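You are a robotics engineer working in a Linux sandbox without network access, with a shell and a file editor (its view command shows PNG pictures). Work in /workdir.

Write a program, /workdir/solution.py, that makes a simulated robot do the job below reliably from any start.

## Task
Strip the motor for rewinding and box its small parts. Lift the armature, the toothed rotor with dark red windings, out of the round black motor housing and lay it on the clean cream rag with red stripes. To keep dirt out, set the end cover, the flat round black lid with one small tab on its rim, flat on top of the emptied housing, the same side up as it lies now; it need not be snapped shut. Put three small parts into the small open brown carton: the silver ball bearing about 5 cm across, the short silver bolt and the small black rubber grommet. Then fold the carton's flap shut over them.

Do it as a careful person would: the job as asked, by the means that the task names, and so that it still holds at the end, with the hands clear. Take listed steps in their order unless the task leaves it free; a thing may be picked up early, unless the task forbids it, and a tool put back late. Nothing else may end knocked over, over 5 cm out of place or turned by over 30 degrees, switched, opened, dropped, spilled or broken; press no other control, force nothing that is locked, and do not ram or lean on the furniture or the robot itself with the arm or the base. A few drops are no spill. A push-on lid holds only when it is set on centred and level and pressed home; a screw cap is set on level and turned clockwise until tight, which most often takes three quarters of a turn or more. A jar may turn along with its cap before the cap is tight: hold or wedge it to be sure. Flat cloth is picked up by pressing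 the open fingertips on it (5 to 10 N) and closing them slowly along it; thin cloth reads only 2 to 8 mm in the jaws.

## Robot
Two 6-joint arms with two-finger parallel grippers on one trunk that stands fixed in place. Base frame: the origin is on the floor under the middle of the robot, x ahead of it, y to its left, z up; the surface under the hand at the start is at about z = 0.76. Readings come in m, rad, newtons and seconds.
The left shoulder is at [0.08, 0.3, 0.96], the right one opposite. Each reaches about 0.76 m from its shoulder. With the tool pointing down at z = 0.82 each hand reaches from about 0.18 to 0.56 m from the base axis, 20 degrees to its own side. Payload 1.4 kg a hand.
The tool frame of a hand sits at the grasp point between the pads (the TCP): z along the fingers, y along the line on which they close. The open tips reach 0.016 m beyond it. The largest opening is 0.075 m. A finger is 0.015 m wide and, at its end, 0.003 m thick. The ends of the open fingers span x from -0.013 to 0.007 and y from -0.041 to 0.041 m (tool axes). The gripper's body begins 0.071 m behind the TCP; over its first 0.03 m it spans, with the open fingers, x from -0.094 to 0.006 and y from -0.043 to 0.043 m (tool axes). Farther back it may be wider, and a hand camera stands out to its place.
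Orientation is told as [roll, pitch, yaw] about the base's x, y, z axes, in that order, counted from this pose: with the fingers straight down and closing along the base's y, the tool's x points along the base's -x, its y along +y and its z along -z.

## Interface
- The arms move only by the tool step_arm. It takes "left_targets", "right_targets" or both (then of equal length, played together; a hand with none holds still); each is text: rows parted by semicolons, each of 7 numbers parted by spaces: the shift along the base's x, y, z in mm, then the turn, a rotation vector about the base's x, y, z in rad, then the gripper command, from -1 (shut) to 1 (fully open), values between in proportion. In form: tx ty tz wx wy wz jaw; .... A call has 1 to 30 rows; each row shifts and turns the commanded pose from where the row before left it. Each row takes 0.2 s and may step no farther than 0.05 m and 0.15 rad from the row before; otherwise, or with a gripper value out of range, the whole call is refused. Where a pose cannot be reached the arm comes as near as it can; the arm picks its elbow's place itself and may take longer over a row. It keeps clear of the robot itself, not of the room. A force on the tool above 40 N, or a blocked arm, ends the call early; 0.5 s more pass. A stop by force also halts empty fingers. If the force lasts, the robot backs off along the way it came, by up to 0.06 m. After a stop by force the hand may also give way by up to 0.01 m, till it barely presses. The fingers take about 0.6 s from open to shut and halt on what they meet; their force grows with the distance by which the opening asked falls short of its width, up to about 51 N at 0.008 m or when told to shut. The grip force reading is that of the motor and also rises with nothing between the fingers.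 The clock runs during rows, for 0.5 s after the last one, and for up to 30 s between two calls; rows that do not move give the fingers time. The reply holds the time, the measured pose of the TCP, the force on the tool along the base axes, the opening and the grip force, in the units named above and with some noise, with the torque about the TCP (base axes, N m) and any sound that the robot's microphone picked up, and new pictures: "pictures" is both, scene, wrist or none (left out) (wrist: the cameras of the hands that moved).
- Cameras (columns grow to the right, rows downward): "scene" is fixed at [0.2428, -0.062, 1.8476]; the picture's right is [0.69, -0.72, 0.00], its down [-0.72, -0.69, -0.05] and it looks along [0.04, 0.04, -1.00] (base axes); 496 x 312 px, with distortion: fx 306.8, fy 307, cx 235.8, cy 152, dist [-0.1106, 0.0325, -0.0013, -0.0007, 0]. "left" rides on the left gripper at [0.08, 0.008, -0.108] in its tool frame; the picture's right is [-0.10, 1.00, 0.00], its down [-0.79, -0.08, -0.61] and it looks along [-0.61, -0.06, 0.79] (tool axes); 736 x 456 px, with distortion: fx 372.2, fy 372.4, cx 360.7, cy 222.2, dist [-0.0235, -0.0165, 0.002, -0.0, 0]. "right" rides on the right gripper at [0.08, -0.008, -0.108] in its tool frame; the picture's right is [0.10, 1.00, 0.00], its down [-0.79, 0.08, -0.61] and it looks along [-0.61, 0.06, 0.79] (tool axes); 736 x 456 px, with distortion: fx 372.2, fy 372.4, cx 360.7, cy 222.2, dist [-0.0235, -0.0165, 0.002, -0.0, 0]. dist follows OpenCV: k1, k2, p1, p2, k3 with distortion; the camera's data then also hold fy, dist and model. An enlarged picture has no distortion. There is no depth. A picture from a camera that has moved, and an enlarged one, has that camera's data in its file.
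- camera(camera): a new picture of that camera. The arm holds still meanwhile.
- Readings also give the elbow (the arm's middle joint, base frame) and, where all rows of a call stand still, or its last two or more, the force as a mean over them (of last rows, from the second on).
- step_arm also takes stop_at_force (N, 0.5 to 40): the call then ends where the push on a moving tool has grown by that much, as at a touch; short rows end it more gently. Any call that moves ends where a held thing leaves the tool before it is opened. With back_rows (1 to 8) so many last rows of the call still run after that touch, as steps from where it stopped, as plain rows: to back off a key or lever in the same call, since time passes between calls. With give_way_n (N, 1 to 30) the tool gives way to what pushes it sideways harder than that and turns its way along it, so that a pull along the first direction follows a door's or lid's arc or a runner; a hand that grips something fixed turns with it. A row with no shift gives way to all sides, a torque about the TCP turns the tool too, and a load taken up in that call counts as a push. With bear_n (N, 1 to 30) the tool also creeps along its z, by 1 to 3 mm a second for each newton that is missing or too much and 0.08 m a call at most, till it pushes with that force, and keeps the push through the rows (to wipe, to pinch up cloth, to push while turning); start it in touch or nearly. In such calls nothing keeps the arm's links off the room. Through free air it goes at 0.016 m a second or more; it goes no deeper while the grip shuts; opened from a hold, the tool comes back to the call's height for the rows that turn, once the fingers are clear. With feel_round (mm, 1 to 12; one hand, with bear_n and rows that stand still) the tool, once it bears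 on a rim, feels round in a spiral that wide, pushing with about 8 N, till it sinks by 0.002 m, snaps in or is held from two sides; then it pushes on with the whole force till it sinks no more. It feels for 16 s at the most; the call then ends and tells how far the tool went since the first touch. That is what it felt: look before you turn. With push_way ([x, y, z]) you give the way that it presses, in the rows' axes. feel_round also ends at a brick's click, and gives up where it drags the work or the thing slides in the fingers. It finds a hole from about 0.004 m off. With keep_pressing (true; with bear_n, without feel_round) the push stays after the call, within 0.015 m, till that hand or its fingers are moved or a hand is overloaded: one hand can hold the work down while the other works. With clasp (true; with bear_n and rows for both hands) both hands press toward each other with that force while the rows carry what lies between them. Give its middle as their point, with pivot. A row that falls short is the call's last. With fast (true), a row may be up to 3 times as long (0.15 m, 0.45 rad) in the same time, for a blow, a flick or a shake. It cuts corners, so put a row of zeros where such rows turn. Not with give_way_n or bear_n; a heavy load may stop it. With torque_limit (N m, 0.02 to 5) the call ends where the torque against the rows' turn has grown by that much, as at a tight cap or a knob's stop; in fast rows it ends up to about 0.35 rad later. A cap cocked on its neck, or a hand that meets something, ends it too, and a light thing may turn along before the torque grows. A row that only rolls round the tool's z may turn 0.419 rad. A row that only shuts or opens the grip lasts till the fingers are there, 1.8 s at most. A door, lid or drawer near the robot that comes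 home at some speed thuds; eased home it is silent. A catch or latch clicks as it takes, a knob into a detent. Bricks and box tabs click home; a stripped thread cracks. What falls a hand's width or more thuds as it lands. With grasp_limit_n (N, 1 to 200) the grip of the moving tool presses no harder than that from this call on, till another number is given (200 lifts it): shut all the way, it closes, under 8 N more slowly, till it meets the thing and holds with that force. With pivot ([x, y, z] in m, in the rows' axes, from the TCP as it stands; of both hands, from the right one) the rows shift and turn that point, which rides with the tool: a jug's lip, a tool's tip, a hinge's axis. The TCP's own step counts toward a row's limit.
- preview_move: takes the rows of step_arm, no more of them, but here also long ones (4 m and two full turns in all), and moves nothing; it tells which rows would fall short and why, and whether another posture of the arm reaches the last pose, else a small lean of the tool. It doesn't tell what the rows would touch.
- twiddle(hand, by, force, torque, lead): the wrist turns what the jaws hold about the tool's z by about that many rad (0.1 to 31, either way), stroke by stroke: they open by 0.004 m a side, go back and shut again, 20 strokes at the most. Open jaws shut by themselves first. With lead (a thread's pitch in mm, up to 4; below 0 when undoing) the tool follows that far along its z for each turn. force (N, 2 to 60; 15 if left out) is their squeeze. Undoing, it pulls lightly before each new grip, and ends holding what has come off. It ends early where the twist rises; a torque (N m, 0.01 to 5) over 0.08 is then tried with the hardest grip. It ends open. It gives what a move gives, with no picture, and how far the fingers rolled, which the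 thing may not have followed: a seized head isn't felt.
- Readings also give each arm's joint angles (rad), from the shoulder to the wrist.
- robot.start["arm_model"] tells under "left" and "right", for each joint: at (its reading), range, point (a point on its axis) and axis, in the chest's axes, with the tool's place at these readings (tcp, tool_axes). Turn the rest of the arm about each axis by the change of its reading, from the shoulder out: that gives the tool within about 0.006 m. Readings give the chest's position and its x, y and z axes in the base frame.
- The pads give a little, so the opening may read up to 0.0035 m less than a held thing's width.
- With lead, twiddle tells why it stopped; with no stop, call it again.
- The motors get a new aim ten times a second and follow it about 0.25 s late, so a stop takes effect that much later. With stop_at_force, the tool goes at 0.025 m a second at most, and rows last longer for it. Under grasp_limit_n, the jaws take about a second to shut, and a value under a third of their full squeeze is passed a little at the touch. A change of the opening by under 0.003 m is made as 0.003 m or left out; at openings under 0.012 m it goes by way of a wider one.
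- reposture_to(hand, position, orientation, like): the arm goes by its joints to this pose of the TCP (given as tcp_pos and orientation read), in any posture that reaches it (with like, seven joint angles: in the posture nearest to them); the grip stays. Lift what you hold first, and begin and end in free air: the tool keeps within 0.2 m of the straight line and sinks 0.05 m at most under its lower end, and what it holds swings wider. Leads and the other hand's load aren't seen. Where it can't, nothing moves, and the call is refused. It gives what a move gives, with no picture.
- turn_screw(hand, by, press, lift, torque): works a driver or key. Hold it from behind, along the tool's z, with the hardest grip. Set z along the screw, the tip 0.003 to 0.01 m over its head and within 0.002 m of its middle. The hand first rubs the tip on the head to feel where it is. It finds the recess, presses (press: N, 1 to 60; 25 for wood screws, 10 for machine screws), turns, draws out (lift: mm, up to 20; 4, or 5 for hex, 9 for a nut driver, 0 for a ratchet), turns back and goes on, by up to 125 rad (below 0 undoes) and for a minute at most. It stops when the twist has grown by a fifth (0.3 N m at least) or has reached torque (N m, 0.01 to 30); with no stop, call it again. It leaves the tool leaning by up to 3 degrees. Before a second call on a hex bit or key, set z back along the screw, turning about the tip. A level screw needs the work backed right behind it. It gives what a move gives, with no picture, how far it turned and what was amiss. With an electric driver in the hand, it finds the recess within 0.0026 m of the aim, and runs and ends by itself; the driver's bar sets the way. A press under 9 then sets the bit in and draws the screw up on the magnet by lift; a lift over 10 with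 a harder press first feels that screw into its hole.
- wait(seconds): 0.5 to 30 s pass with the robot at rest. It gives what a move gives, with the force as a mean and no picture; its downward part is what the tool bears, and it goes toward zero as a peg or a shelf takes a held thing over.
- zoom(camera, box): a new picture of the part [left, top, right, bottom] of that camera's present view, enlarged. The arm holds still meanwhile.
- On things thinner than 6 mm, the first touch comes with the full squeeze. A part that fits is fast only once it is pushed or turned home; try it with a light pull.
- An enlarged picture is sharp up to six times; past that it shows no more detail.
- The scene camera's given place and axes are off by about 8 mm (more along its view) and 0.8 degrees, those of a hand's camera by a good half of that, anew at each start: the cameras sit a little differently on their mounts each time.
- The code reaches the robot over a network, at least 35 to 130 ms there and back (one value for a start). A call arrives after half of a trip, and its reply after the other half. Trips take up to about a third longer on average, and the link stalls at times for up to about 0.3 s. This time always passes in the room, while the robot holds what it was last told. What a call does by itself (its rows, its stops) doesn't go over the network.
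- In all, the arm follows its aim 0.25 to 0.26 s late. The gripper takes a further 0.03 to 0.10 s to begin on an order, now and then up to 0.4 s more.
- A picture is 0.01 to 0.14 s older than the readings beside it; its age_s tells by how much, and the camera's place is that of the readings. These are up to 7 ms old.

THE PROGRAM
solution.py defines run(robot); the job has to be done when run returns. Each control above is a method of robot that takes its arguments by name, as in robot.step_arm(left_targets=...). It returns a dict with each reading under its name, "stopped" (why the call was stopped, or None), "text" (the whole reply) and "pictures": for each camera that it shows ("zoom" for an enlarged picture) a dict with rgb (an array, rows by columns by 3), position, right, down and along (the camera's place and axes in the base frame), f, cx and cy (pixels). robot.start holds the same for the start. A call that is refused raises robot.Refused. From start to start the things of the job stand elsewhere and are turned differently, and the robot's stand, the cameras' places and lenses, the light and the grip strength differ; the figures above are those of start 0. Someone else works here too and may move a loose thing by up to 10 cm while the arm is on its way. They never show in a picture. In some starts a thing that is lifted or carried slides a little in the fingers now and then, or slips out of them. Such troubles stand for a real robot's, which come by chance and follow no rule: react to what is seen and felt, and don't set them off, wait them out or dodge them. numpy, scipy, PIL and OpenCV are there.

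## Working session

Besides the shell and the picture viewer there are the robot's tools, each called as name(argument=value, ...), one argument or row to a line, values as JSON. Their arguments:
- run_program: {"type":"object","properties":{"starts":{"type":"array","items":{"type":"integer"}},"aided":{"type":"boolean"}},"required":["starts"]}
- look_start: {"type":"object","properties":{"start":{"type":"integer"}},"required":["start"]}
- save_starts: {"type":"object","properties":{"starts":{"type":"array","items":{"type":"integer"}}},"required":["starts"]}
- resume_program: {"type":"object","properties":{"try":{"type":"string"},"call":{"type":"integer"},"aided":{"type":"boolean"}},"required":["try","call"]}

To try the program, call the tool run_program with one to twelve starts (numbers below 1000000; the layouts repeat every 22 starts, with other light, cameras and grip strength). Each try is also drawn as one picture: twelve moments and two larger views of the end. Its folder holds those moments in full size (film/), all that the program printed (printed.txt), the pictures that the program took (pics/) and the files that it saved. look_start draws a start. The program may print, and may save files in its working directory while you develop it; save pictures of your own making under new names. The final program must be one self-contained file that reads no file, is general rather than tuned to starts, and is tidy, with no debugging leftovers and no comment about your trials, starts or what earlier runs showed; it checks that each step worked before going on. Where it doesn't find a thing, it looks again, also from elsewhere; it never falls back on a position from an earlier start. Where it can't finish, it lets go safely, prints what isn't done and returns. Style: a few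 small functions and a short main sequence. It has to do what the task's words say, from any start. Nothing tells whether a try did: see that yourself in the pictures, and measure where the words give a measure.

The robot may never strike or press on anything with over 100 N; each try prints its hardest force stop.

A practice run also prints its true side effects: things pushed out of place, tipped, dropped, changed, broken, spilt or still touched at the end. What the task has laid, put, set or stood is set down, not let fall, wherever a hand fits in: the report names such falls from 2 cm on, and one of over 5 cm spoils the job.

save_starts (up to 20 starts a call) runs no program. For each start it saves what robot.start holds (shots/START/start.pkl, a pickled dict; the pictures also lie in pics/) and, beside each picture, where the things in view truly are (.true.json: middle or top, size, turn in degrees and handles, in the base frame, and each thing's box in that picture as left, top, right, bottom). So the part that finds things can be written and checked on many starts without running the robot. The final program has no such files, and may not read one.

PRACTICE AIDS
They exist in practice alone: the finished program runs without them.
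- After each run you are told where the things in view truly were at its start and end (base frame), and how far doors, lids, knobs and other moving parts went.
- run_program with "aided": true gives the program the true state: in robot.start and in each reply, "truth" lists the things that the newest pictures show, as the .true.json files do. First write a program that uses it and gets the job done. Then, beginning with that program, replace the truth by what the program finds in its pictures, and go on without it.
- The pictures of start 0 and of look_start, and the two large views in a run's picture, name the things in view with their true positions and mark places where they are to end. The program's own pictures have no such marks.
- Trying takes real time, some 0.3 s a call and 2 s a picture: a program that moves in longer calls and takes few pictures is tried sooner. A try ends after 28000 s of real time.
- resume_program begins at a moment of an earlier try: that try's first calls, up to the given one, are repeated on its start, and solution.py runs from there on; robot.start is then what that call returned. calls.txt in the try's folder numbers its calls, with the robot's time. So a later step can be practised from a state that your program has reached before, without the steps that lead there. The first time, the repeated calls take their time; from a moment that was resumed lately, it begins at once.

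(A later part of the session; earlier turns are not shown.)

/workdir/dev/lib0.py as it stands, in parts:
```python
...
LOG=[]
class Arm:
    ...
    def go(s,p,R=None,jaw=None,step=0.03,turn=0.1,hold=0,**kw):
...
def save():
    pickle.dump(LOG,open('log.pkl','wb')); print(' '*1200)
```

View /workdir/tmp/a.png

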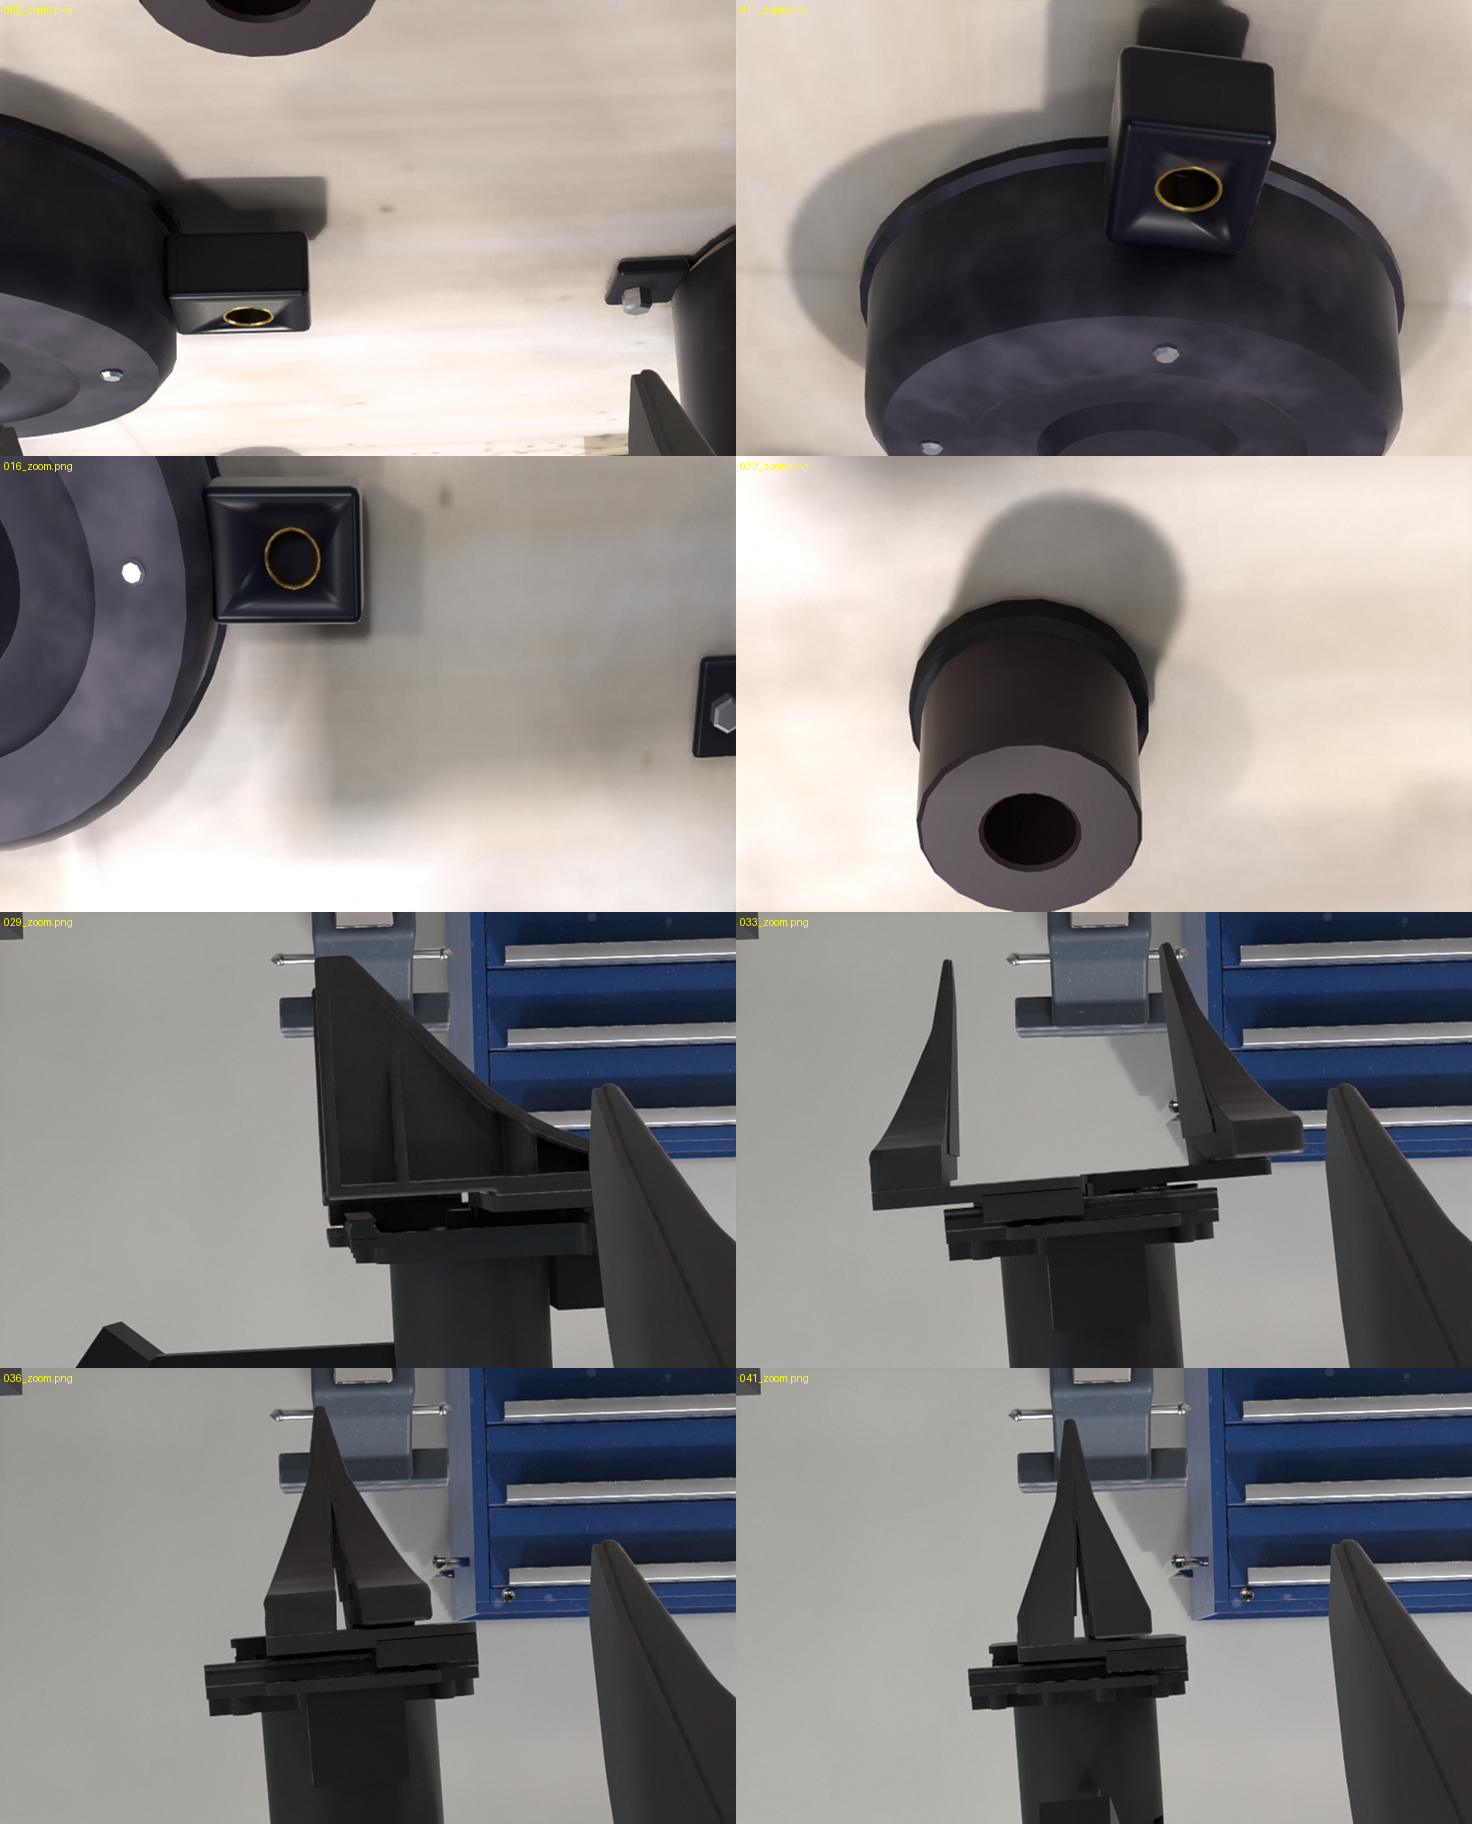

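```bash
cd /workdir; cat > dev/kin.py <<'E'
import numpy as np
from scipy.spatial.transform import Rotation as Rot
R0=np.diag([-1.,1,-1])
def rpy(r,p,y): return Rot.from_euler('xyz',[r,p,y]).as_matrix()@R0
LIM=np.array([[-2.58,3.01],[-1.535,2.059],[0.035,3.054],[-1.535,1.535],[0.035,3.106],[-2.059,2.059]])
def ik(h,p,R):
    s=1 if h=='left' else -1
    W=np.asarray(p)-R@[0.0440,0,0.1665]-[0.06,0.3*s,0.96]
    az=np.arctan2(W[1],W[0]); c,n=np.cos(az),np.sin(az)
    B=np.array([[c,n,0],[-n,c,0],[0,0,1]]); Q=B@R; z=Q[:,2]
    side=np.arcsin(np.clip(z[1],-1,1)); tot=np.arctan2(z[0],z[2])%(2*np.pi)
    r=np.hypot(W[0],W[1])-0.02-0.074*np.sin(tot); hh=W[2]-0.074*np.cos(tot)
    d=np.hypot(r,hh); a,b=0.264,0.2522
    ce=(d*d-a*a-b*b)/(2*a*b)
    if abs(ce)>1: return None
    e=np.arccos(ce); q2=np.arctan2(r,hh)-np.arctan2(b*np.sin(e),a+b*np.cos(e))
    q4=e-0.2396+0; q4=e+0.2396-0.0  # forearm offset
    q4=e+0.2396
    x0=np.array([np.cos(tot),0,-np.sin(tot)]); y0=np.cross(z,x0)
    roll=np.arctan2(Q[:,0]@y0,Q[:,0]@x0)
    return np.array([-az*s,q2,q4,tot-q2-q4,np.pi/2+side*s,-roll*s])
def fk(m,q,joints=False):
    R=np.eye(3); t=np.zeros(3); J=[]
    for i in range(7):
        if i==2: continue
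        a=np.array(m['axis'][i]); a=a/np.linalg.norm(a); p=np.array(m['point'][i])+[0,0,0.96]
        J.append((R@p+t,R@a))
        Ri=Rot.from_rotvec(a*(q[i]-m['at'][i])).as_matrix()
        t=t+R@(p-Ri@p); R=R@Ri
    out=R@(np.array(m['tcp'])+[0,0,0.96])+t, R@Rot.from_matrix(np.array(m['tool_axes']).T).as_matrix()
    return (*out,J) if joints else out
E
python3 - <<'E'
import sys; sys.path.insert(0,'/workdir/dev')
from kin import *
import pickle
np.set_printoptions(precision=3,suppress=True,linewidth=160)
L=pickle.load(open('/workdir/runs/007_start11/log.pkl','rb'))
m=L[0]['arm_model']
for r in L[::4]:
    if 'left_tcp_pos' not in r: continue
    for h in ['left','right']:
        q=np.array(r[h+'_joint angles']); p=r[h+'_tcp_pos']; R=rpy(*r[h+'_orientation'])
        P,Q=fk(m[h],q)
        print(h,np.delete(q,2),ik(h,p,R)-np.delete(q,2),(P-p)*1000,np.degrees(Rot.from_matrix(Q@R.T).as_rotvec()))
E
```

```text
left [-0.005  0.464  1.623  1.052  1.576 -0.003] [ 0.     0.    -0.003  0.002 -0.    -0.002] [-0.254 -0.043 -0.106] [0.016 0.024 0.112]
right [ 0.003  0.464  1.628  1.044  1.576 -0.007] [ 0.    -0.    -0.001 -0.    -0.     0.001] [-0.302 -0.181  0.118] [-0.012  0.089  0.058]
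left [0.541 0.4   1.676 1.075 1.566 0.545] [ 0.    -0.    -0.002  0.    -0.002 -0.002] [-0.431  0.459 -0.276] [0.162 0.086 0.112]
right [ 0.003  0.464  1.628  1.044  1.576 -0.007] [ 0.001 -0.    -0.001 -0.    -0.     0.002] [-0.302 -0.381  0.118] [-0.012  0.089  0.058]
left [0.637 0.129 1.81  0.97  1.752 0.618] [-0.     0.    -0.001  0.001 -0.001 -0.001] [-0.024  0.055  0.041] [ 0.045 -0.041  0.057]
right [ 0.003  0.464  1.628  1.044  1.576 -0.007] [ 0.001 -0.    -0.001 -0.    -0.     0.002] [-0.302 -0.381  0.118] [-0.012  0.089  0.058]
```

```bash
cd /workdir; cat > dev/e2.py <<'E'
def run(robot):
    L,Rr=Arm(robot,'left'),Arm(robot,'right')
    LOG.append(robot.start)
    def shot(c,box=None):
        r=robot.zoom(camera=c,box=box) if box else robot.camera(camera=c); LOG.append(r)
    def arc(A,az,r,z,yaw,tilt,roll=0,**kw):
        s=1 if A.h=='left' else -1
        A.go([0.06+r*np.cos(az),0.3*s+r*np.sin(az),z],rpy(roll,-tilt,yaw),**kw)
    for A,s in ((L,1),(Rr,-1)):
        A.go([0.40,0.3*s,0.96],rpy(0,0,0))
        arc(A,0.7*s,0.3,0.98,0.7*s,0.1); arc(A,1.4*s,0.3,0.98,1.4*s,0.1)
    shot('scene'); sc=LOG[-1]['pictures']['scene']
    for u in range(0,496-60,100):
        for v in range(0,312-40,62):
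            box=[u,v,min(u+124,496),min(v+78,312)]
            d=sc['along']+sc['right']*(u+62-sc['cx'])/sc['f']+sc['down']*(v+39-sc['cy'])/sc['f']
            X=sc['position']+d*(0.76-sc['position'][2])/d[2]
            if 0.1<X[0]<0.95 and -0.6<X[1]<0.7: shot('scene',box)
    rng=np.random.default_rng(1)
    for A,s in ((L,1),(Rr,-1)):
        arc(A,0.7*s,0.3,0.98,0.7*s,0.1); arc(A,0,0.33,0.96,0,0.1)
        n=0
        while n<24:
            p=np.array([rng.uniform(0.3,0.58),rng.uniform(-0.1,0.42) if s>0 else rng.uniform(-0.3,0.22),rng.uniform(0.9,0.97)])
            if p[1]<0.05 or (p[0]>0.45 and p[1]>0.15): p[2]=max(p[2],0.945)
            az=np.arctan2(p[1]-0.3*s,p[0]-0.06)
            R=rpy(0,-rng.uniform(0,0.45),az+rng.uniform(-1.5,1.5)*(n%2))
            ok=True
            for t in np.linspace(0,1,8):
                P=A.p+t*(p-A.p)
                q=ik(A.h,P,Rot.from_rotvec(t*Rot.from_matrix(R@A.R.T).as_rotvec()).as_matrix()@A.R)
                ok=ok and q is not None and (q>LIM[:,0]+0.05).all() and (q<LIM[:,1]-0.05).all() and q[2]>0.8
                ok=ok and not (P[2]<0.94 and (P[1]<0.05 or (P[0]>0.45 and P[1]>0.15)))
            if not ok: continue
            A.go(p,R,hold=1,step=0.04,turn=0.14); shot(A.h); n+=1
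        A.go([A.p[0],A.p[1],0.97]); arc(A,0,0.33,0.97,0,0.1)
        arc(A,0.7*s,0.3,0.98,0.7*s,0.1); arc(A,1.4*s,0.3,0.98,1.4*s,0.1)
    save()
E
cat dev/kin.py dev/lib0.py dev/e2.py > solution.py
```

```text
(no output)
```

run_program(
  starts=[3,6,8],
  aided=true,
)

```text
start 3: the program ran to its end; ended at 145 s after 131 calls; force stops 0; side effects: none; picture: runs/008_start3/film.png
truly, at the start (base frame, m): motor armature middle [0.43, 0.18, 0.797], turned -90.0 degrees; clean cream rag middle [0.373, 0.388, 0.761], its own corners [[0.266, 0.485, 0.761], [0.275, 0.288, 0.761], [0.473, 0.295, 0.762], [0.465, 0.492, 0.761]], 100% lying open; motor end cover middle [0.471, 0.0, 0.774], turned -90.0 degrees; motor housing middle [0.43, 0.174, 0.783], turned -90.0 degrees; old bearing middle [0.286, 0.226, 0.767], turned 50.0 degrees; small open carton middle [0.368, -0.24, 0.817], turned -134.0 degrees; rubber grommet middle [0.279, -0.074, 0.771], turned 39.0 degrees; carton flap middle [0.416, -0.287, 0.881], turned to 11.7 degrees (shut 180.0, open 0.0); compressor shaft middle [0.604, 0.297, 0.904], turned to -0.0 degrees (shut 0.0, open 360.0); air-con compressor middle [0.622, 0.295, 0.833], turned -90.0 degrees; ball-pein hammer middle [0.652, -0.11, 0.777], turned -25.0 degrees; small pry bar middle [0.675, 0.241, 0.767], turned 4.0 degrees; blue screwdriver middle [0.67, -0.083, 0.774], turned 157.0 degrees; large hex key middle [0.744, -0.14, 0.767], turned -134.0 degrees; black impact wrench socket middle [0.757, -0.135, 0.782], turned -90.0 degrees; small spanner middle [0.71, 0.188, 0.765], turned -30.0 degrees
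truly, at the end (base frame, m): motor armature middle [0.43, 0.18, 0.797], turned -90.0 degrees; clean cream rag middle [0.373, 0.388, 0.761], its own corners [[0.266, 0.485, 0.761], [0.275, 0.288, 0.761], [0.473, 0.295, 0.762], [0.465, 0.492, 0.761]], 100% lying open; motor end cover middle [0.471, 0.0, 0.774], turned -90.0 degrees; motor housing middle [0.43, 0.174, 0.783], turned -90.0 degrees; old bearing middle [0.286, 0.226, 0.767], turned 50.0 degrees; small open carton middle [0.365, -0.242, 0.817], turned -137.0 degrees; rubber grommet middle [0.279, -0.074, 0.771], turned 39.0 degrees; short bolt middle [0.249, 0.07, 0.764], turned 98.0 degrees; carton flap middle [0.41, -0.291, 0.881], turned to 11.8 degrees (shut 180.0, open 0.0); vice jaw middle [0.38, -0.768, 0.83], slid to -0.0 (shut 0.0, open 0.08); vice screw bar middle [0.38, -0.843, 0.806], turned to -0.0 degrees (shut 0.0, open 200.0)
truly, parts that move: carton flap turns from 180 (shut) to 0 (open) degrees: 11.7 at the start, 11.7 to 11.8 on the way, 11.8 at the end; compressor shaft turns from 0 (shut) to 360 (open) degrees: -0 at the start, -0 to -0 on the way, -0 at the end; vice jaw slides from 0 (shut) to 80 (open) mm: -0 at the start, -0 to -0 on the way, -0 at the end; compressor pulley seat turns from 0 (shut) to 360 (open) degrees: 0 at the start, 0 to 0 on the way, 0 at the end; vice screw bar turns from 0 (shut) to 200 (open) degrees: -0 at the start, -0 to -0 on the way, -0 at the end
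 ] F [-11.8, -7.8, -4.6] open 0.0751 0.1 q [0.499, 0.792, 0.0, 0.845, 1.176, 1.574, 0.009]
right t 131.4 cmd [ 0.4438 -0.1644  0.945 ] err [ 2.429   5.9231 -3.7   ] [0.3 0.6 0.3] F [4.5, 2.6, -0.2] open 0.0751 0.0 q [0.34, 0.531, 0.0, 1.285, 1.21, 1.766, 1.009]
right t 134.2 cmd [ 0.3773 -0.0814  0.945 ] err [ 2.8676  1.0889 -4.    ] [-0.4  0.6 -0.7] F [3.6, 1.7, 1.5] open 0.0751 0.1 q [0.6, 0.298, 0.0, 1.634, 0.864, 1.574, 0.012]
right t 136.4 cmd [ 0.3384 -0.0109  0.945 ] err [0.2868 0.2899 2.3   ] [ 0.4 -0.2 -0.7] F [-2.2, -2.8, -0.4] open 0.0751 0.1 q [0.852, 0.616, 0.0, 1.138, 1.332, 1.538, -0.588]
right t 137.3 cmd [ 0.3384 -0.0109  0.97  ] err [ 0.2868 -0.5101  3.5   ] [ 0.4 -0.3 -0.6] F [-3.7, -4.5, -2.6] open 0.0751 0.1 q [0.85, 0.627, 0.0, 1.016, 1.442, 1.538, -0.59]
right t 140.8 cmd [ 0.39 -0.3   0.97] err [-2.4  4.7 -0.6] [-0.   0.6  0.5] F [-4.6, 0.5, -2.4] open 0.0751 0.0 q [0.014, 0.3, 0.0, 1.508, 1.244, 1.573, 0.007]
right t 143.0 cmd [ 0.2895 -0.4933  0.98  ] err [-0.8527  1.9653  3.    ] [-0.1  0.2 -0.1] F [-3.1, 1.6, -1.7] open 0.0751 0.2 q [-0.696, 0.175, 0.0, 1.611, 1.257, 1.574, 0.005]
right t 144.9 cmd [ 0.111  -0.5956  0.98  ] err [ 0.6099  4.1349 -1.2   ] [0.1 0.  0. ] F [0.3, 2.7, 0.3] open 0.0751 0.1 q [-1.395, 0.166, 0.0, 1.635, 1.239, 1.573, 0.003]

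start 6: the program ran to its end; ended at 144 s after 130 calls; force stops 0; side effects: none; picture: runs/008_start6/film.png
truly, at the start (base frame, m): motor armature middle [0.48, 0.23, 0.797], turned -90.0 degrees; clean cream rag middle [0.423, 0.438, 0.761], its own corners [[0.316, 0.535, 0.761], [0.325, 0.338, 0.761], [0.523, 0.345, 0.762], [0.515, 0.542, 0.761]], 100% lying open; motor end cover middle [0.438, 0.054, 0.774], turned -171.0 degrees; motor housing middle [0.48, 0.224, 0.783], turned -90.0 degrees; old bearing middle [0.371, 0.208, 0.767], turned -2.0 degrees; small open carton middle [0.42, -0.124, 0.817], turned -94.0 degrees; rubber grommet middle [0.314, 0.087, 0.771], turned -163.0 degrees; short bolt middle [0.447, 0.14, 0.764], turned -1.0 degrees; carton flap middle [0.487, -0.128, 0.881], turned to 11.7 degrees (shut 180.0, open 0.0); compressor shaft middle [0.654, 0.347, 0.904], turned to -0.0 degrees (shut 0.0, open 360.0); compressor pulley seat middle [0.654, 0.347, 0.863], turned to 0.0 degrees (shut 0.0, open 360.0); air-con compressor middle [0.672, 0.345, 0.833], turned -90.0 degrees; small pry bar middle [0.725, 0.291, 0.767], turned 4.0 degrees; grey screwdriver middle [0.698, 0.061, 0.776], turned -13.0 degrees; extension bar middle [0.698, 0.101, 0.768], turned -22.0 degrees; small spanner middle [0.76, 0.238, 0.765], turned -30.0 degrees
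truly, at the end (base frame, m): motor armature middle [0.48, 0.23, 0.797], turned -90.0 degrees; clean cream rag middle [0.423, 0.438, 0.761], its own corners [[0.316, 0.535, 0.761], [0.325, 0.338, 0.761], [0.523, 0.345, 0.762], [0.515, 0.542, 0.761]], 100% lying open; motor end cover middle [0.438, 0.054, 0.774], turned -171.0 degrees; motor housing middle [0.48, 0.224, 0.783], turned -90.0 degrees; old bearing middle [0.371, 0.208, 0.767], turned -2.0 degrees; small open carton middle [0.42, -0.124, 0.817], turned -94.0 degrees; rubber grommet middle [0.314, 0.087, 0.771], turned -163.0 degrees; short bolt middle [0.447, 0.14, 0.764], turned -1.0 degrees; carton flap middle [0.487, -0.128, 0.881], turned to 11.7 degrees (shut 180.0, open 0.0); vice jaw middle [0.43, -0.718, 0.83], slid to -0.0 (shut 0.0, open 0.08); vice screw bar middle [0.43, -0.793, 0.806], turned to -0.0 degrees (shut 0.0, open 200.0)
truly, parts that move: carton flap turns from 180 (shut) to 0 (open) degrees: 11.7 at the start, 11.7 to 11.7 on the way, 11.7 at the end; compressor shaft turns from 0 (shut) to 360 (open) degrees: -0 at the start, -0 to -0 on the way, -0 at the end; compressor pulley seat turns from 0 (shut) to 360 (open) degrees: 0 at the start, 0 to 0 on the way, 0 at the end; vice jaw slides from 0 (shut) to 80 (open) mm: -0 at the start, -0 to -0 on the way, -0 at the end; vice screw bar turns from 0 (shut) to 200 (open) degrees: -0 at the start, -0 to -0 on the way, -0 at the end
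.5 -0.6] F [-10.2, -4.8, -3.2] open 0.075 0.0 q [0.496, 0.803, 0.0, 0.817, 1.196, 1.578, 0.016]
right t 130.4 cmd [ 0.4438 -0.1644  0.945 ] err [ 2.329   4.4231 -3.4   ] [0.2 0.4 0.4] F [5.2, 2.4, 1.2] open 0.075 0.1 q [0.339, 0.524, 0.0, 1.293, 1.203, 1.77, 1.007]
right t 133.2 cmd [ 0.3773 -0.0814  0.945 ] err [ 2.5676 -0.1111 -3.1   ] [-0.4  0.6 -0.8] F [-0.4, -0.8, -2.1] open 0.075 0.0 q [0.599, 0.295, 0.0, 1.635, 0.866, 1.574, 0.009]
right t 135.4 cmd [ 0.3384 -0.0109  0.945 ] err [1.8868 0.4899 3.5   ] [ 0.4 -0.3 -0.6] F [-3.5, -4.8, -2.6] open 0.075 0.0 q [0.85, 0.62, 0.0, 1.126, 1.337, 1.539, -0.59]
right t 136.3 cmd [ 0.3384 -0.0109  0.97  ] err [1.7868 0.2899 3.2   ] [ 0.3 -0.3 -0.6] F [-7.2, -8.5, -4.1] open 0.075 0.2 q [0.848, 0.635, 0.0, 1.004, 1.447, 1.539, -0.592]
right t 139.9 cmd [ 0.39 -0.3   0.97] err [-1.6  2.8 -2.7] [-0.1  0.6  0.4] F [3.5, -0.1, 0.9] open 0.075 0.1 q [0.009, 0.302, 0.0, 1.515, 1.237, 1.573, 0.0]
right t 142.1 cmd [ 0.2895 -0.4933  0.98  ] err [-0.8527  2.7653 -1.9   ] [-0.3  0.1  0.3] F [-2.7, 3.1, -0.7] open 0.075 0.1 q [-0.693, 0.169, 0.0, 1.635, 1.234, 1.576, 0.002]
right t 144.0 cmd [ 0.111  -0.5956  0.98  ] err [2.6099 2.0349 1.2   ] [ 0.  -0.   0.5] F [-0.7, 5.7, -3.2] open 0.075 0.1 q [-1.389, 0.178, 0.0, 1.614, 1.251, 1.571, 0.003]

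start 8: the program ran to its end; ended at 146 s after 125 calls; force stops 0; side effects: none; picture: runs/008_start8/film.png
truly, at the start (base frame, m): motor armature middle [0.43, 0.23, 0.797], turned -90.0 degrees; clean cream rag middle [0.373, 0.438, 0.761], its own corners [[0.266, 0.535, 0.761], [0.275, 0.338, 0.761], [0.473, 0.345, 0.762], [0.465, 0.542, 0.761]], 100% lying open; motor end cover middle [0.471, 0.05, 0.774], turned -90.0 degrees; motor housing middle [0.43, 0.224, 0.783], turned -90.0 degrees; old bearing middle [0.263, 0.215, 0.767], turned 178.0 degrees; small open carton middle [0.319, -0.186, 0.817], turned 66.0 degrees; rubber grommet middle [0.369, 0.103, 0.771], turned -171.0 degrees; carton flap middle [0.258, -0.159, 0.881], turned to 11.7 degrees (shut 180.0, open 0.0); air-con compressor middle [0.622, 0.345, 0.833], turned -90.0 degrees; small pry bar middle [0.675, 0.291, 0.767], turned 4.0 degrees; grey screwdriver middle [0.648, 0.061, 0.776], turned -13.0 degrees; extension bar middle [0.648, 0.101, 0.768], turned -22.0 degrees; small spanner middle [0.71, 0.238, 0.765], turned -30.0 degrees; small hex key middle [0.715, 0.215, 0.766], turned -92.0 degrees; medium hex key middle [0.679, 0.151, 0.766], turned -160.0 degrees; chrome wrench socket middle [0.763, 0.281, 0.772], turned -5.0 degrees
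truly, at the end (base frame, m): motor armature middle [0.43, 0.23, 0.797], turned -90.0 degrees; clean cream rag middle [0.373, 0.438, 0.761], its own corners [[0.266, 0.535, 0.761], [0.275, 0.338, 0.761], [0.473, 0.345, 0.762], [0.465, 0.542, 0.761]], 100% lying open; motor end cover middle [0.471, 0.05, 0.774], turned -90.0 degrees; motor housing middle [0.43, 0.224, 0.783], turned -90.0 degrees; old bearing middle [0.263, 0.215, 0.767], turned 178.0 degrees; small open carton middle [0.319, -0.186, 0.817], turned 66.0 degrees; rubber grommet middle [0.369, 0.103, 0.771], turned -171.0 degrees; short bolt middle [0.313, 0.095, 0.764], turned -57.0 degrees; carton flap middle [0.258, -0.159, 0.881], turned to 11.7 degrees (shut 180.0, open 0.0); vice jaw middle [0.38, -0.718, 0.83], slid to -0.0 (shut 0.0, open 0.08); vice screw bar middle [0.38, -0.793, 0.806], turned to -0.0 degrees (shut 0.0, open 200.0)
truly, parts that move: carton flap turns from 180 (shut) to 0 (open) degrees: 11.7 at the start, 11.7 to 11.7 on the way, 11.7 at the end; vice jaw slides from 0 (shut) to 80 (open) mm: -0 at the start, -0 to -0 on the way, -0 at the end; compressor shaft turns from 0 (shut) to 360 (open) degrees: -0 at the start, -0 to -0 on the way, -0 at the end; compressor pulley seat turns from 0 (shut) to 360 (open) degrees: 0 at the start, 0 to 0 on the way, 0 at the end; vice screw bar turns from 0 (shut) to 200 (open) degrees: -0 at the start, -0 to -0 on the way, -0 at the end
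0.1 -0.8 -0.4] F [-7.9, -3.9, -2.6] open 0.075 0.0 q [0.494, 0.787, 0.0, 0.843, 1.18, 1.58, 0.012]
right t 132.0 cmd [ 0.4438 -0.1644  0.945 ] err [ 3.129   3.2231 -2.4   ] [0.1 0.3 0.4] F [5.4, 2.7, 0.9] open 0.075 0.1 q [0.337, 0.525, 0.0, 1.288, 1.206, 1.77, 1.004]
right t 134.8 cmd [ 0.3773 -0.0814  0.945 ] err [ 2.1676  0.0889 -2.9   ] [-0.4  0.6 -0.6] F [7.1, 3.8, 2.3] open 0.075 0.0 q [0.6, 0.293, 0.0, 1.637, 0.866, 1.573, 0.007]
right t 137.1 cmd [ 0.3384 -0.0109  0.945 ] err [ 1.7868 -0.5101  2.4   ] [ 0.3 -0.4 -0.6] F [-2.8, -4.3, -2.5] open 0.075 0.0 q [0.848, 0.616, 0.0, 1.14, 1.328, 1.539, -0.593]
right t 137.9 cmd [ 0.3384 -0.0109  0.97  ] err [1.3868 0.8899 3.7   ] [ 0.4 -0.6 -0.3] F [-5.7, -7.6, -3.5] open 0.075 0.1 q [0.852, 0.63, 0.0, 1.011, 1.44, 1.539, -0.593]
right t 141.5 cmd [ 0.39 -0.3   0.97] err [-3.3  0.6 -2.3] [-0.2  0.7  0.2] F [-3.5, 0.8, -2.1] open 0.075 0.0 q [0.003, 0.297, 0.0, 1.522, 1.237, 1.574, 0.0]
right t 143.7 cmd [ 0.2895 -0.4933  0.98  ] err [2.4473 3.6653 1.4   ] [-0.3  0.3 -0.2] F [-2.7, 2.3, -3.3] open 0.075 0.1 q [-0.682, 0.182, 0.0, 1.609, 1.253, 1.58, 0.019]
right t 145.8 cmd [ 0.111  -0.5956  0.98  ] err [ 0.2099  3.9349 -0.3   ] [ 0.1  0.5 -0.2] F [-1.3, 7.2, -3.4] open 0.075 0.1 q [-1.393, 0.169, 0.0, 1.63, 1.246, 1.581, 0.009]
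```

```bash
cd /workdir; ls runs
```

```text
002_start1
004_start0
005_start0
006_start0
007_start11
008_start3
008_start6
008_start8
```

```bash
cd /workdir; cat > dev/ba.py <<'E'
import sys; sys.path.insert(0,'/workdir/dev')
from kin import *
import pickle,cv2
from PIL import Image
np.set_printoptions(precision=3,suppress=True,linewidth=180)
def camR(p): return Rot.from_matrix(np.array([p['right'],p['down'],p['along']]).T).as_matrix()
def project(p,X,R=None,t=None):
    R=camR(p) if R is None else R; t=p['position'] if t is None else t
    d=(X-t)@R; z=np.where(d[...,2]>1e-3,d[...,2],np.nan); x,y=d[...,0]/z,d[...,1]/z
    k=p.get('dist',np.zeros(5)); r2=x*x+y*y; s=np.where(r2<2.2,1+k[0]*r2+k[1]*r2*r2,np.nan)
    xd=x*s+2*k[2]*x*y+k[3]*(r2+2*x*x); yd=y*s+k[2]*(r2+2*y*y)+2*k[3]*x*y
    return np.stack([p['f']*xd+p['cx'],p.get('fy',p['f'])*yd+p['cy']],-1)
X0,X1,Y0,Y1,RES=0.18,0.95,-0.55,0.65,0.001
gx,gy=np.meshgrid(np.arange(X0,X1,RES),np.arange(Y0,Y1,RES),indexing='ij')
G=np.stack([gx,gy,gx*0+0.761],-1)
def rect(p,R=None,t=None):
    uv=np.nan_to_num(project(p,G,R,t),nan=-9).astype(np.float32); h,w=p['rgb'].shape[:2]
    wt=np.minimum(np.minimum(uv[...,0],w-1-uv[...,0]),np.minimum(uv[...,1],h-1-uv[...,1])).clip(0)
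    return cv2.remap(p['rgb'],uv[...,0],uv[...,1],cv2.INTER_LINEAR),wt,uv
def mosaic(L):
    acc=np.zeros(G.shape); W=np.zeros(G.shape[:2])
    for r in L:
        if 'zoom' in r['pictures']:
            im,w,_=rect(r['pictures']['zoom']); w=w**2; acc+=im*w[...,None]; W+=w
    return (acc/np.maximum(W,1e-9)[...,None]).astype(np.uint8)
if __name__=='__main__':
    out=[]
    for s in (3,6,8):
        L=pickle.load(open(f'/workdir/runs/008_start{s}/log.pkl','rb'))
        out.append(mosaic(L)[::-1,::-1])
    W=[r for r in L[1:] if 'left' in r['pictures']]
    out.append(rect(W[2]['pictures']['left'])[0][::-1,::-1])
    Image.fromarray(np.vstack([np.hstack(out[:2]),np.hstack(out[2:])])).resize((1800,1155),Image.LANCZOS).save('/workdir/tmp/a.png')
    print(W[2].keys())
E
python3 dev/ba.py
```

```text
dict_keys(['stopped', 'text', 'taken', 'truth', 'pictures'])
```

View /workdir/tmp/a.png

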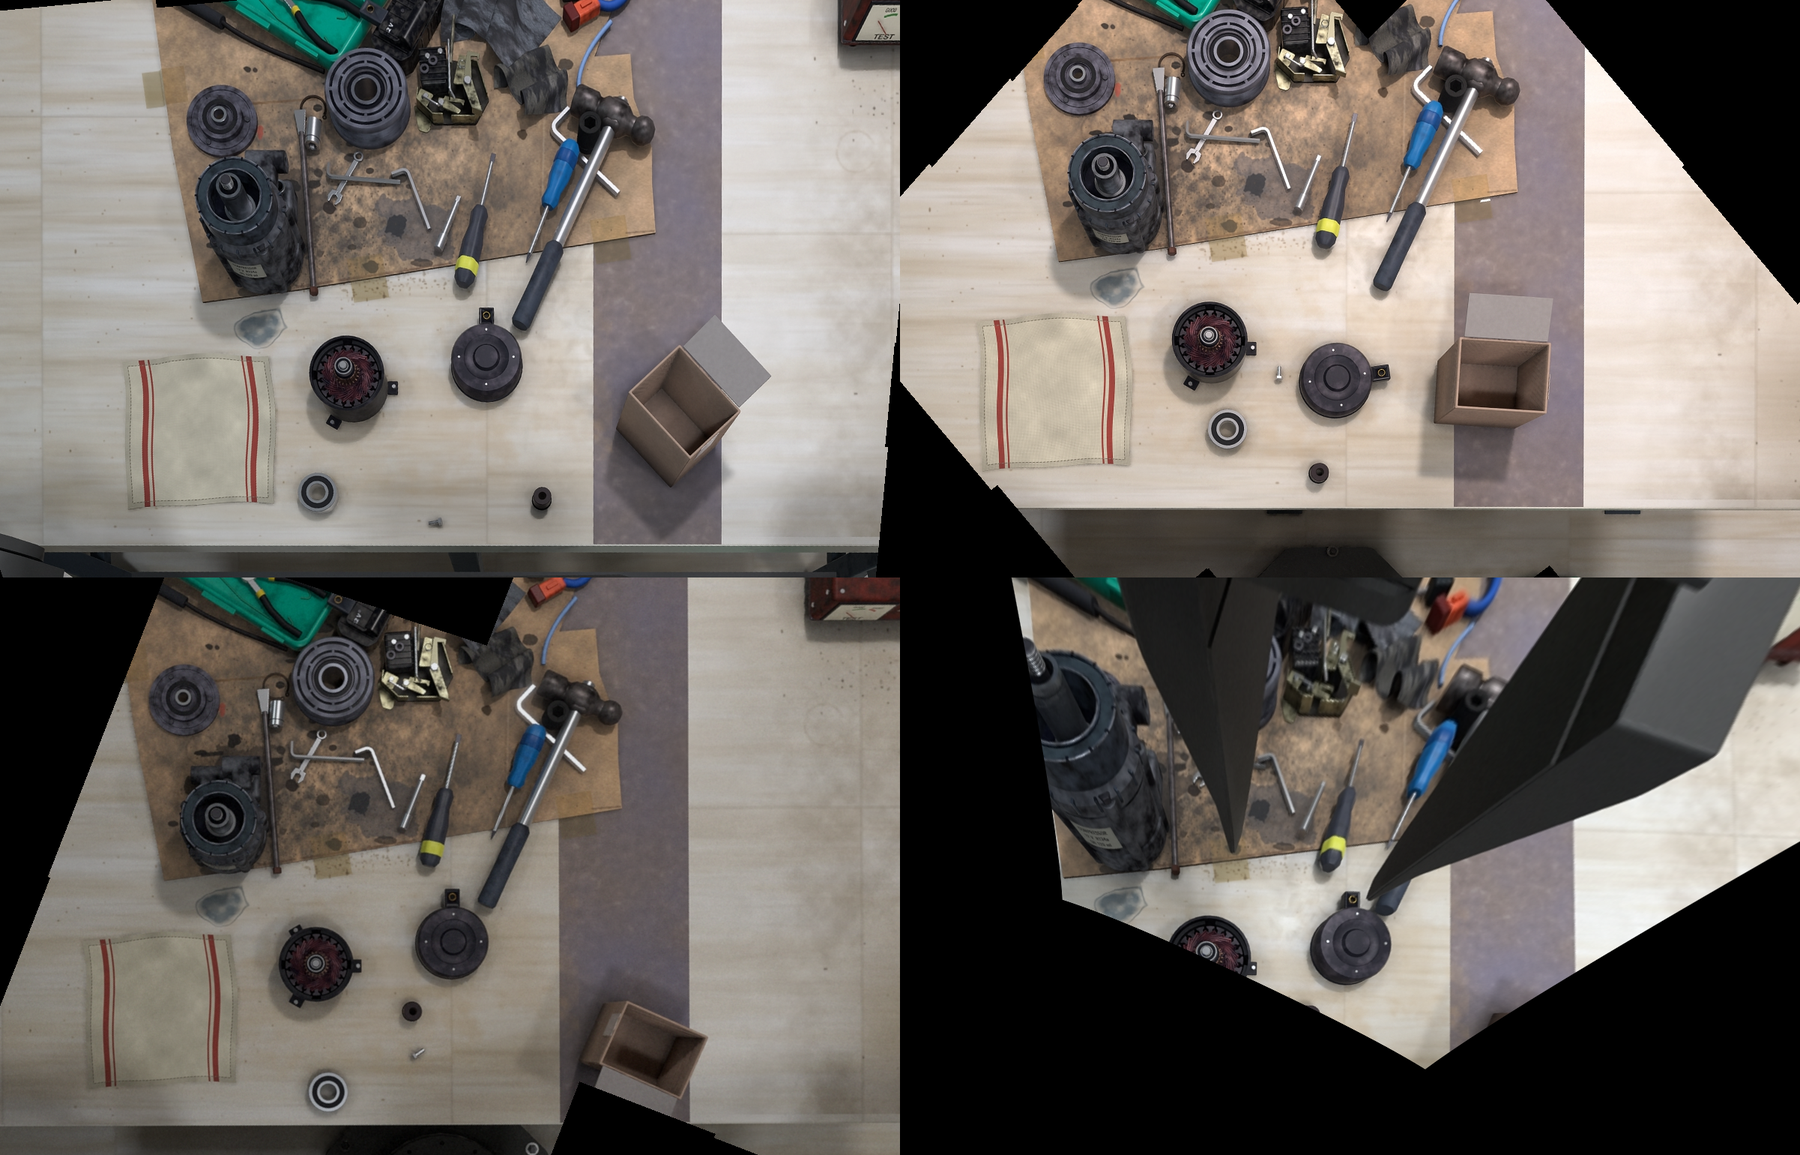

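```bash
cd /workdir; cat > dev/ba2.py <<'E'
from ba import *
from scipy.optimize import least_squares
def band(im,m):
    g=np.log(im.astype(np.float32).mean(2)+8)
    b=cv2.GaussianBlur(g,(0,0),1.0)-cv2.GaussianBlur(g,(0,0),5)
    s=np.sqrt(cv2.GaussianBlur(b*b,(0,0),6))
    return b/(s+0.008)*m
def register(p,M,Mm):
    R,t=camR(p),p['position'].copy()
    for it,(S,H,st) in enumerate([(40,24,24),(8,16,16),(4,16,16)]):
        im,w,uv=rect(p,R,t); dist=np.linalg.norm(G-t,axis=2)
        m=(w>2)&(im.mean(2)>70)&(dist<0.5)
        B=band(im,(w>2)); I=cv2.boxFilter(m.astype(np.float32),-1,(2*H+9,2*H+9))
        P=[];U=[]
        for i in range(H+S,G.shape[0]-H-S,st):
            for j in range(H+S,G.shape[1]-H-S,st):
                if I[i,j]<0.9 or w[i,j]<5: continue
                c=cv2.matchTemplate(M[i-H-S:i+H+S+1,j-H-S:j+H+S+1],B[i-H:i+H+1,j-H:j+H+1],cv2.TM_CCOEFF_NORMED)
                a,b=np.unravel_index(c.argmax(),c.shape)
                if c[a,b]<0.4 or min(a,b)==0 or max(a,b)==2*S: continue
                da=0.5*(c[a-1,b]-c[a+1,b])/(c[a-1,b]-2*c[a,b]+c[a+1,b]); db=0.5*(c[a,b-1]-c[a,b+1])/(c[a,b-1]-2*c[a,b]+c[a,b+1])
                X=G[i,j]+[(a+da-S)*RES,(b+db-S)*RES,0]
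                col=im[i,j].astype(float)
                P.append(X); U.append(uv[i,j])
        if len(P)<12: return None
        P,U=np.array(P),np.array(U,float)
        K=np.array([[p['f'],0,p['cx']],[0,p['fy'],p['cy']],[0,0,1]])
        if it==0:
            ok,rv,tv,inl=cv2.solvePnPRansac(P,U,K,p['dist'],reprojectionError=3,iterationsCount=500)
            if not ok or len(inl)<8: return None
            R=cv2.Rodrigues(rv)[0].T; t=-R@tv.ravel()
        f=lambda x:(project(p,P,Rot.from_rotvec(x[:3]).as_matrix()@R,t+x[3:])-U).ravel()
        s=least_squares(lambda x:np.nan_to_num(f(x),nan=50),np.zeros(6),loss='cauchy',f_scale=0.7)
        R,t=Rot.from_rotvec(s.x[:3]).as_matrix()@R,t+s.x[3:]
    e=np.hypot(*s.fun.reshape(-1,2).T)
    return R,t,(e<1.2).sum(),len(e),P[e<1.5],U[e<1.5]
if __name__=='__main__':
  for s in (3,6,8):
    L=pickle.load(open(f'/workdir/runs/008_start{s}/log.pkl','rb'))
    mo=mosaic(L); Mm=mo.sum(2)>0; M=band(mo,Mm); out=[]
    for k,r in enumerate(L[1:],1):
        for h in ('left','right'):
            if h in r['pictures']:
                p=r['pictures'][h]; g=register(p,M,Mm); rd=L[k-1]
                if g is None: print(h,'fail'); continue
                R,t,n,N,P,U=g
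                dR=R@camR(p).T; tcp=np.array(rd[h+'_tcp_pos']); tt=dR@(tcp-p['position'])+t
                out.append(dict(h=h,q=rd[h+'_joint angles'],tcp=tcp,R=rpy(*rd[h+'_orientation']),cam={a:b for a,b in p.items() if a!='rgb'},Rc=R,tc=t,n=n,P=P,U=U,qprev=[x for x in L[:k-1] if 'clock' in x][-1][h+'_joint angles']))
                if s==3: print(h[0],n,N,np.delete(rd[h+'_joint angles'],2).round(1),'dTCP',((tt-tcp)*1000).round(1),'rot tool',np.degrees(rpy(*rd[h+'_orientation']).T@Rot.from_matrix(dR).as_rotvec()).round(1))
    pickle.dump((out,L[0]['arm_model']),open(f'/workdir/tmp/reg{s}.pkl','wb'))
E
cd dev; time python3 ba2.py
```

```text
l 10 30 [-0.2  0.3  1.8  0.6  1.6 -0. ] dTCP [349.3  61.7  -3.4] rot tool [ 1.2 99.4  5.4]
left fail
l 197 255 [ 0.3  0.6  1.1  1.4  1.6 -0. ] dTCP [-2.  -2.  -2.8] rot tool [1.1 2.6 0.4]
l 10 27 [-0.1  0.5  1.3  1.1  1.3 -0.9] dTCP [ 173.1 -306.6   38.8] rot tool [-8.5 83.3  3.7]
l 7 26 [-0.2 -0.2  2.1  0.9  1.6  0. ] dTCP [262.7  62.7  58.6] rot tool [ 8.5 66.4 -1. ]
l 9 34 [0.8 0.6 1.2 1.3 1.9 1.4] dTCP [177.4 123.3  35.5] rot tool [-4.  58.5  1.5]
l 251 301 [0.5 0.2 1.7 1.1 1.6 0. ] dTCP [-3.8 -2.1 -5.2] rot tool [0.8 2.6 0.6]
l 7 29 [ 0.3 -0.1  2.   1.1  1.9  1.2] dTCP [205.3 232.3  30.9] rot tool [-5.5 74.1  4. ]
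l 21 66 [-0.1 -0.   2.1  0.9  1.6  0. ] dTCP [186.1 -13.7 -34.8] rot tool [-7.2 71.3  1.1]
l 17 71 [0.4 0.7 0.9 1.3 1.8 0.9] dTCP [192.6 100.  -12.6] rot tool [-3.5 60.7  1.9]
left fail
l 12 29 [ 0.6  0.2  1.8  0.8  1.5 -0.1] dTCP [ 164.7 -162.9    4. ] rot tool [-1.2 73.1  0.9]
l 259 335 [-0.1  0.5  1.2  1.2  1.6  0. ] dTCP [ -1.6 -11.9  -3.1] rot tool [1.2 2.3 0.5]
l 15 62 [0.3 0.2 1.7 1.1 1.8 0.9] dTCP [236.7 209.1 -36.2] rot tool [12.7 82.  -2.9]
l 14 45 [0.2 0.6 1.1 1.1 1.6 0. ] dTCP [205.3 -81.1  -8.7] rot tool [-7.4 60.4  2.4]
l 270 315 [0.5 0.3 1.8 1.  1.6 0. ] dTCP [-2.9 -0.2 -3.1] rot tool [0.8 2.5 0.3]
l 309 355 [-0.3  0.2  1.7  0.9  1.6 -0. ] dTCP [  0.3 -15.2  -5.2] rot tool [1.2 2.  0.5]
l 271 309 [0.5 0.4 1.4 1.3 1.7 1.4] dTCP [ 4.2 -2.2 -5.6] rot tool [-1.7  1.   0.4]
l 17 38 [0.4 0.6 1.3 0.8 1.6 0. ] dTCP [228.2 -64.2 -22.3] rot tool [ 8.3 82.1 -3.4]
l 226 279 [ 0.6  0.7  1.1  1.3  1.5 -0.8] dTCP [-4.1  6.1 -3.9] rot tool [ 2.4  1.6 -0. ]
l 212 259 [ 0.5  0.6  1.1  1.2  1.6 -0. ] dTCP [-4.3 -1.5 -5.8] rot tool [1.  3.  0.7]
l 10 31 [ 0.2  0.6  1.2  1.1  1.3 -0.7] dTCP [ 150.1 -210.4   18.3] rot tool [ 2.7 69.9 -0.2]
l 328 359 [-0.4 -0.1  2.1  0.8  1.6 -0. ] dTCP [  2.1 -16.   -5.9] rot tool [1.6 1.9 0.6]
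l 9 35 [-0.3  0.1  2.   0.9  1.4 -1. ] dTCP [ 207.2 -169.4  -21.6] rot tool [ 8.5 86.6 -3.1]
r 4 16 [0.8 0.3 1.6 0.8 1.6 0. ] dTCP [215.4 255.5 -48. ] rot tool [12.1 91.7 -9.4]
r 12 29 [0.6 0.2 1.7 1.  1.7 0.7] dTCP [279.2 -59.3  50.5] rot tool [-7.4 67.7 -3.9]
r 224 266 [0.4 0.2 1.8 0.9 1.6 0. ] dTCP [ 11.1   6.3 -11. ] rot tool [ 2.1  1.2 -4.3]
r 13 49 [0.1 0.5 1.4 1.2 1.8 1. ] dTCP [ 233.4 -187.8   14.7] rot tool [ 19.7  72.3 -12.6]
r 217 268 [0.  0.4 1.5 1.2 1.6 0. ] dTCP [  8.3   7.6 -12. ] rot tool [ 1.7  0.7 -4. ]
right fail
right fail
r 10 22 [0.1 0.4 1.5 1.2 1.8 1.4] dTCP [ 129.7 -235.6   -2.7] rot tool [12.5 69.3 -8.7]
right fail
r 259 323 [0.7 0.6 1.2 1.1 1.6 0.2] dTCP [ 13.9   1.7 -11.9] rot tool [ 2.7  0.9 -4.1]
r 233 297 [0.2 0.3 1.5 1.3 1.6 0. ] dTCP [  9.5   6.5 -12.2] rot tool [ 2.   0.6 -4. ]
r 189 250 [0.8 0.6 1.1 1.4 1.6 1.2] dTCP [ 15.6  -6.2 -15.1] rot tool [ 2.5 -2.4 -4. ]
r 265 339 [0.8 0.8 0.8 1.4 1.6 0. ] dTCP [ 10.    4.2 -13. ] rot tool [ 2.4  1.4 -4.2]
r 198 271 [0.8 0.8 0.8 1.4 1.6 0. ] dTCP [ 11.8   2.4 -13.2] rot tool [ 2.5  1.5 -3.9]
right fail
r 230 317 [ 0.2  0.6  1.1  1.2  1.5 -0.4] dTCP [  6.8  11.5 -10.4] rot tool [ 1.2  1.9 -4. ]
r 17 49 [0.2 0.3 1.6 1.  1.6 0. ] dTCP [265.2 110.6 -60.9] rot tool [13.8 79.3 -8.3]
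r 266 306 [0.4 0.6 1.1 1.4 1.7 1.1] dTCP [ 10.9  -5.4 -12.3] rot tool [ 2.4 -2.1 -4. ]
r 13 40 [0.7 0.7 1.1 1.  1.6 0. ] dTCP [303.4 244.4  -5.7] rot tool [-3.2 95.  -4.2]
r 192 242 [0.5 0.3 1.6 1.1 1.6 0.4] dTCP [ 11.9   2.7 -12.5] rot tool [ 2.6 -0.1 -4.3]
r 5 28 [0.5 0.8 0.8 1.2 1.6 0. ] dTCP [210.1 249.5  74.8] rot tool [ 26.   70.6 -12.6]
r 221 250 [0.3 0.5 1.3 1.2 1.8 1. ] dTCP [  9.3  -1.3 -11.6] rot tool [ 2.4 -1.7 -4.5]
right fail
r 21 39 [ 0.9  0.6  1.1  1.3  1.5 -0.6] dTCP [ 10.  207.7 -30.4] rot tool [ 6.4 65.4 -3.4]
left fail
left fail
right fail
right fail
right fail
right fail
right fail
right fail
right fail
left fail
left fail
left fail
left fail
right fail
right fail
right fail
right fail
real	1m36.324s
user	1m31.309s
sys	0m5.918s
```

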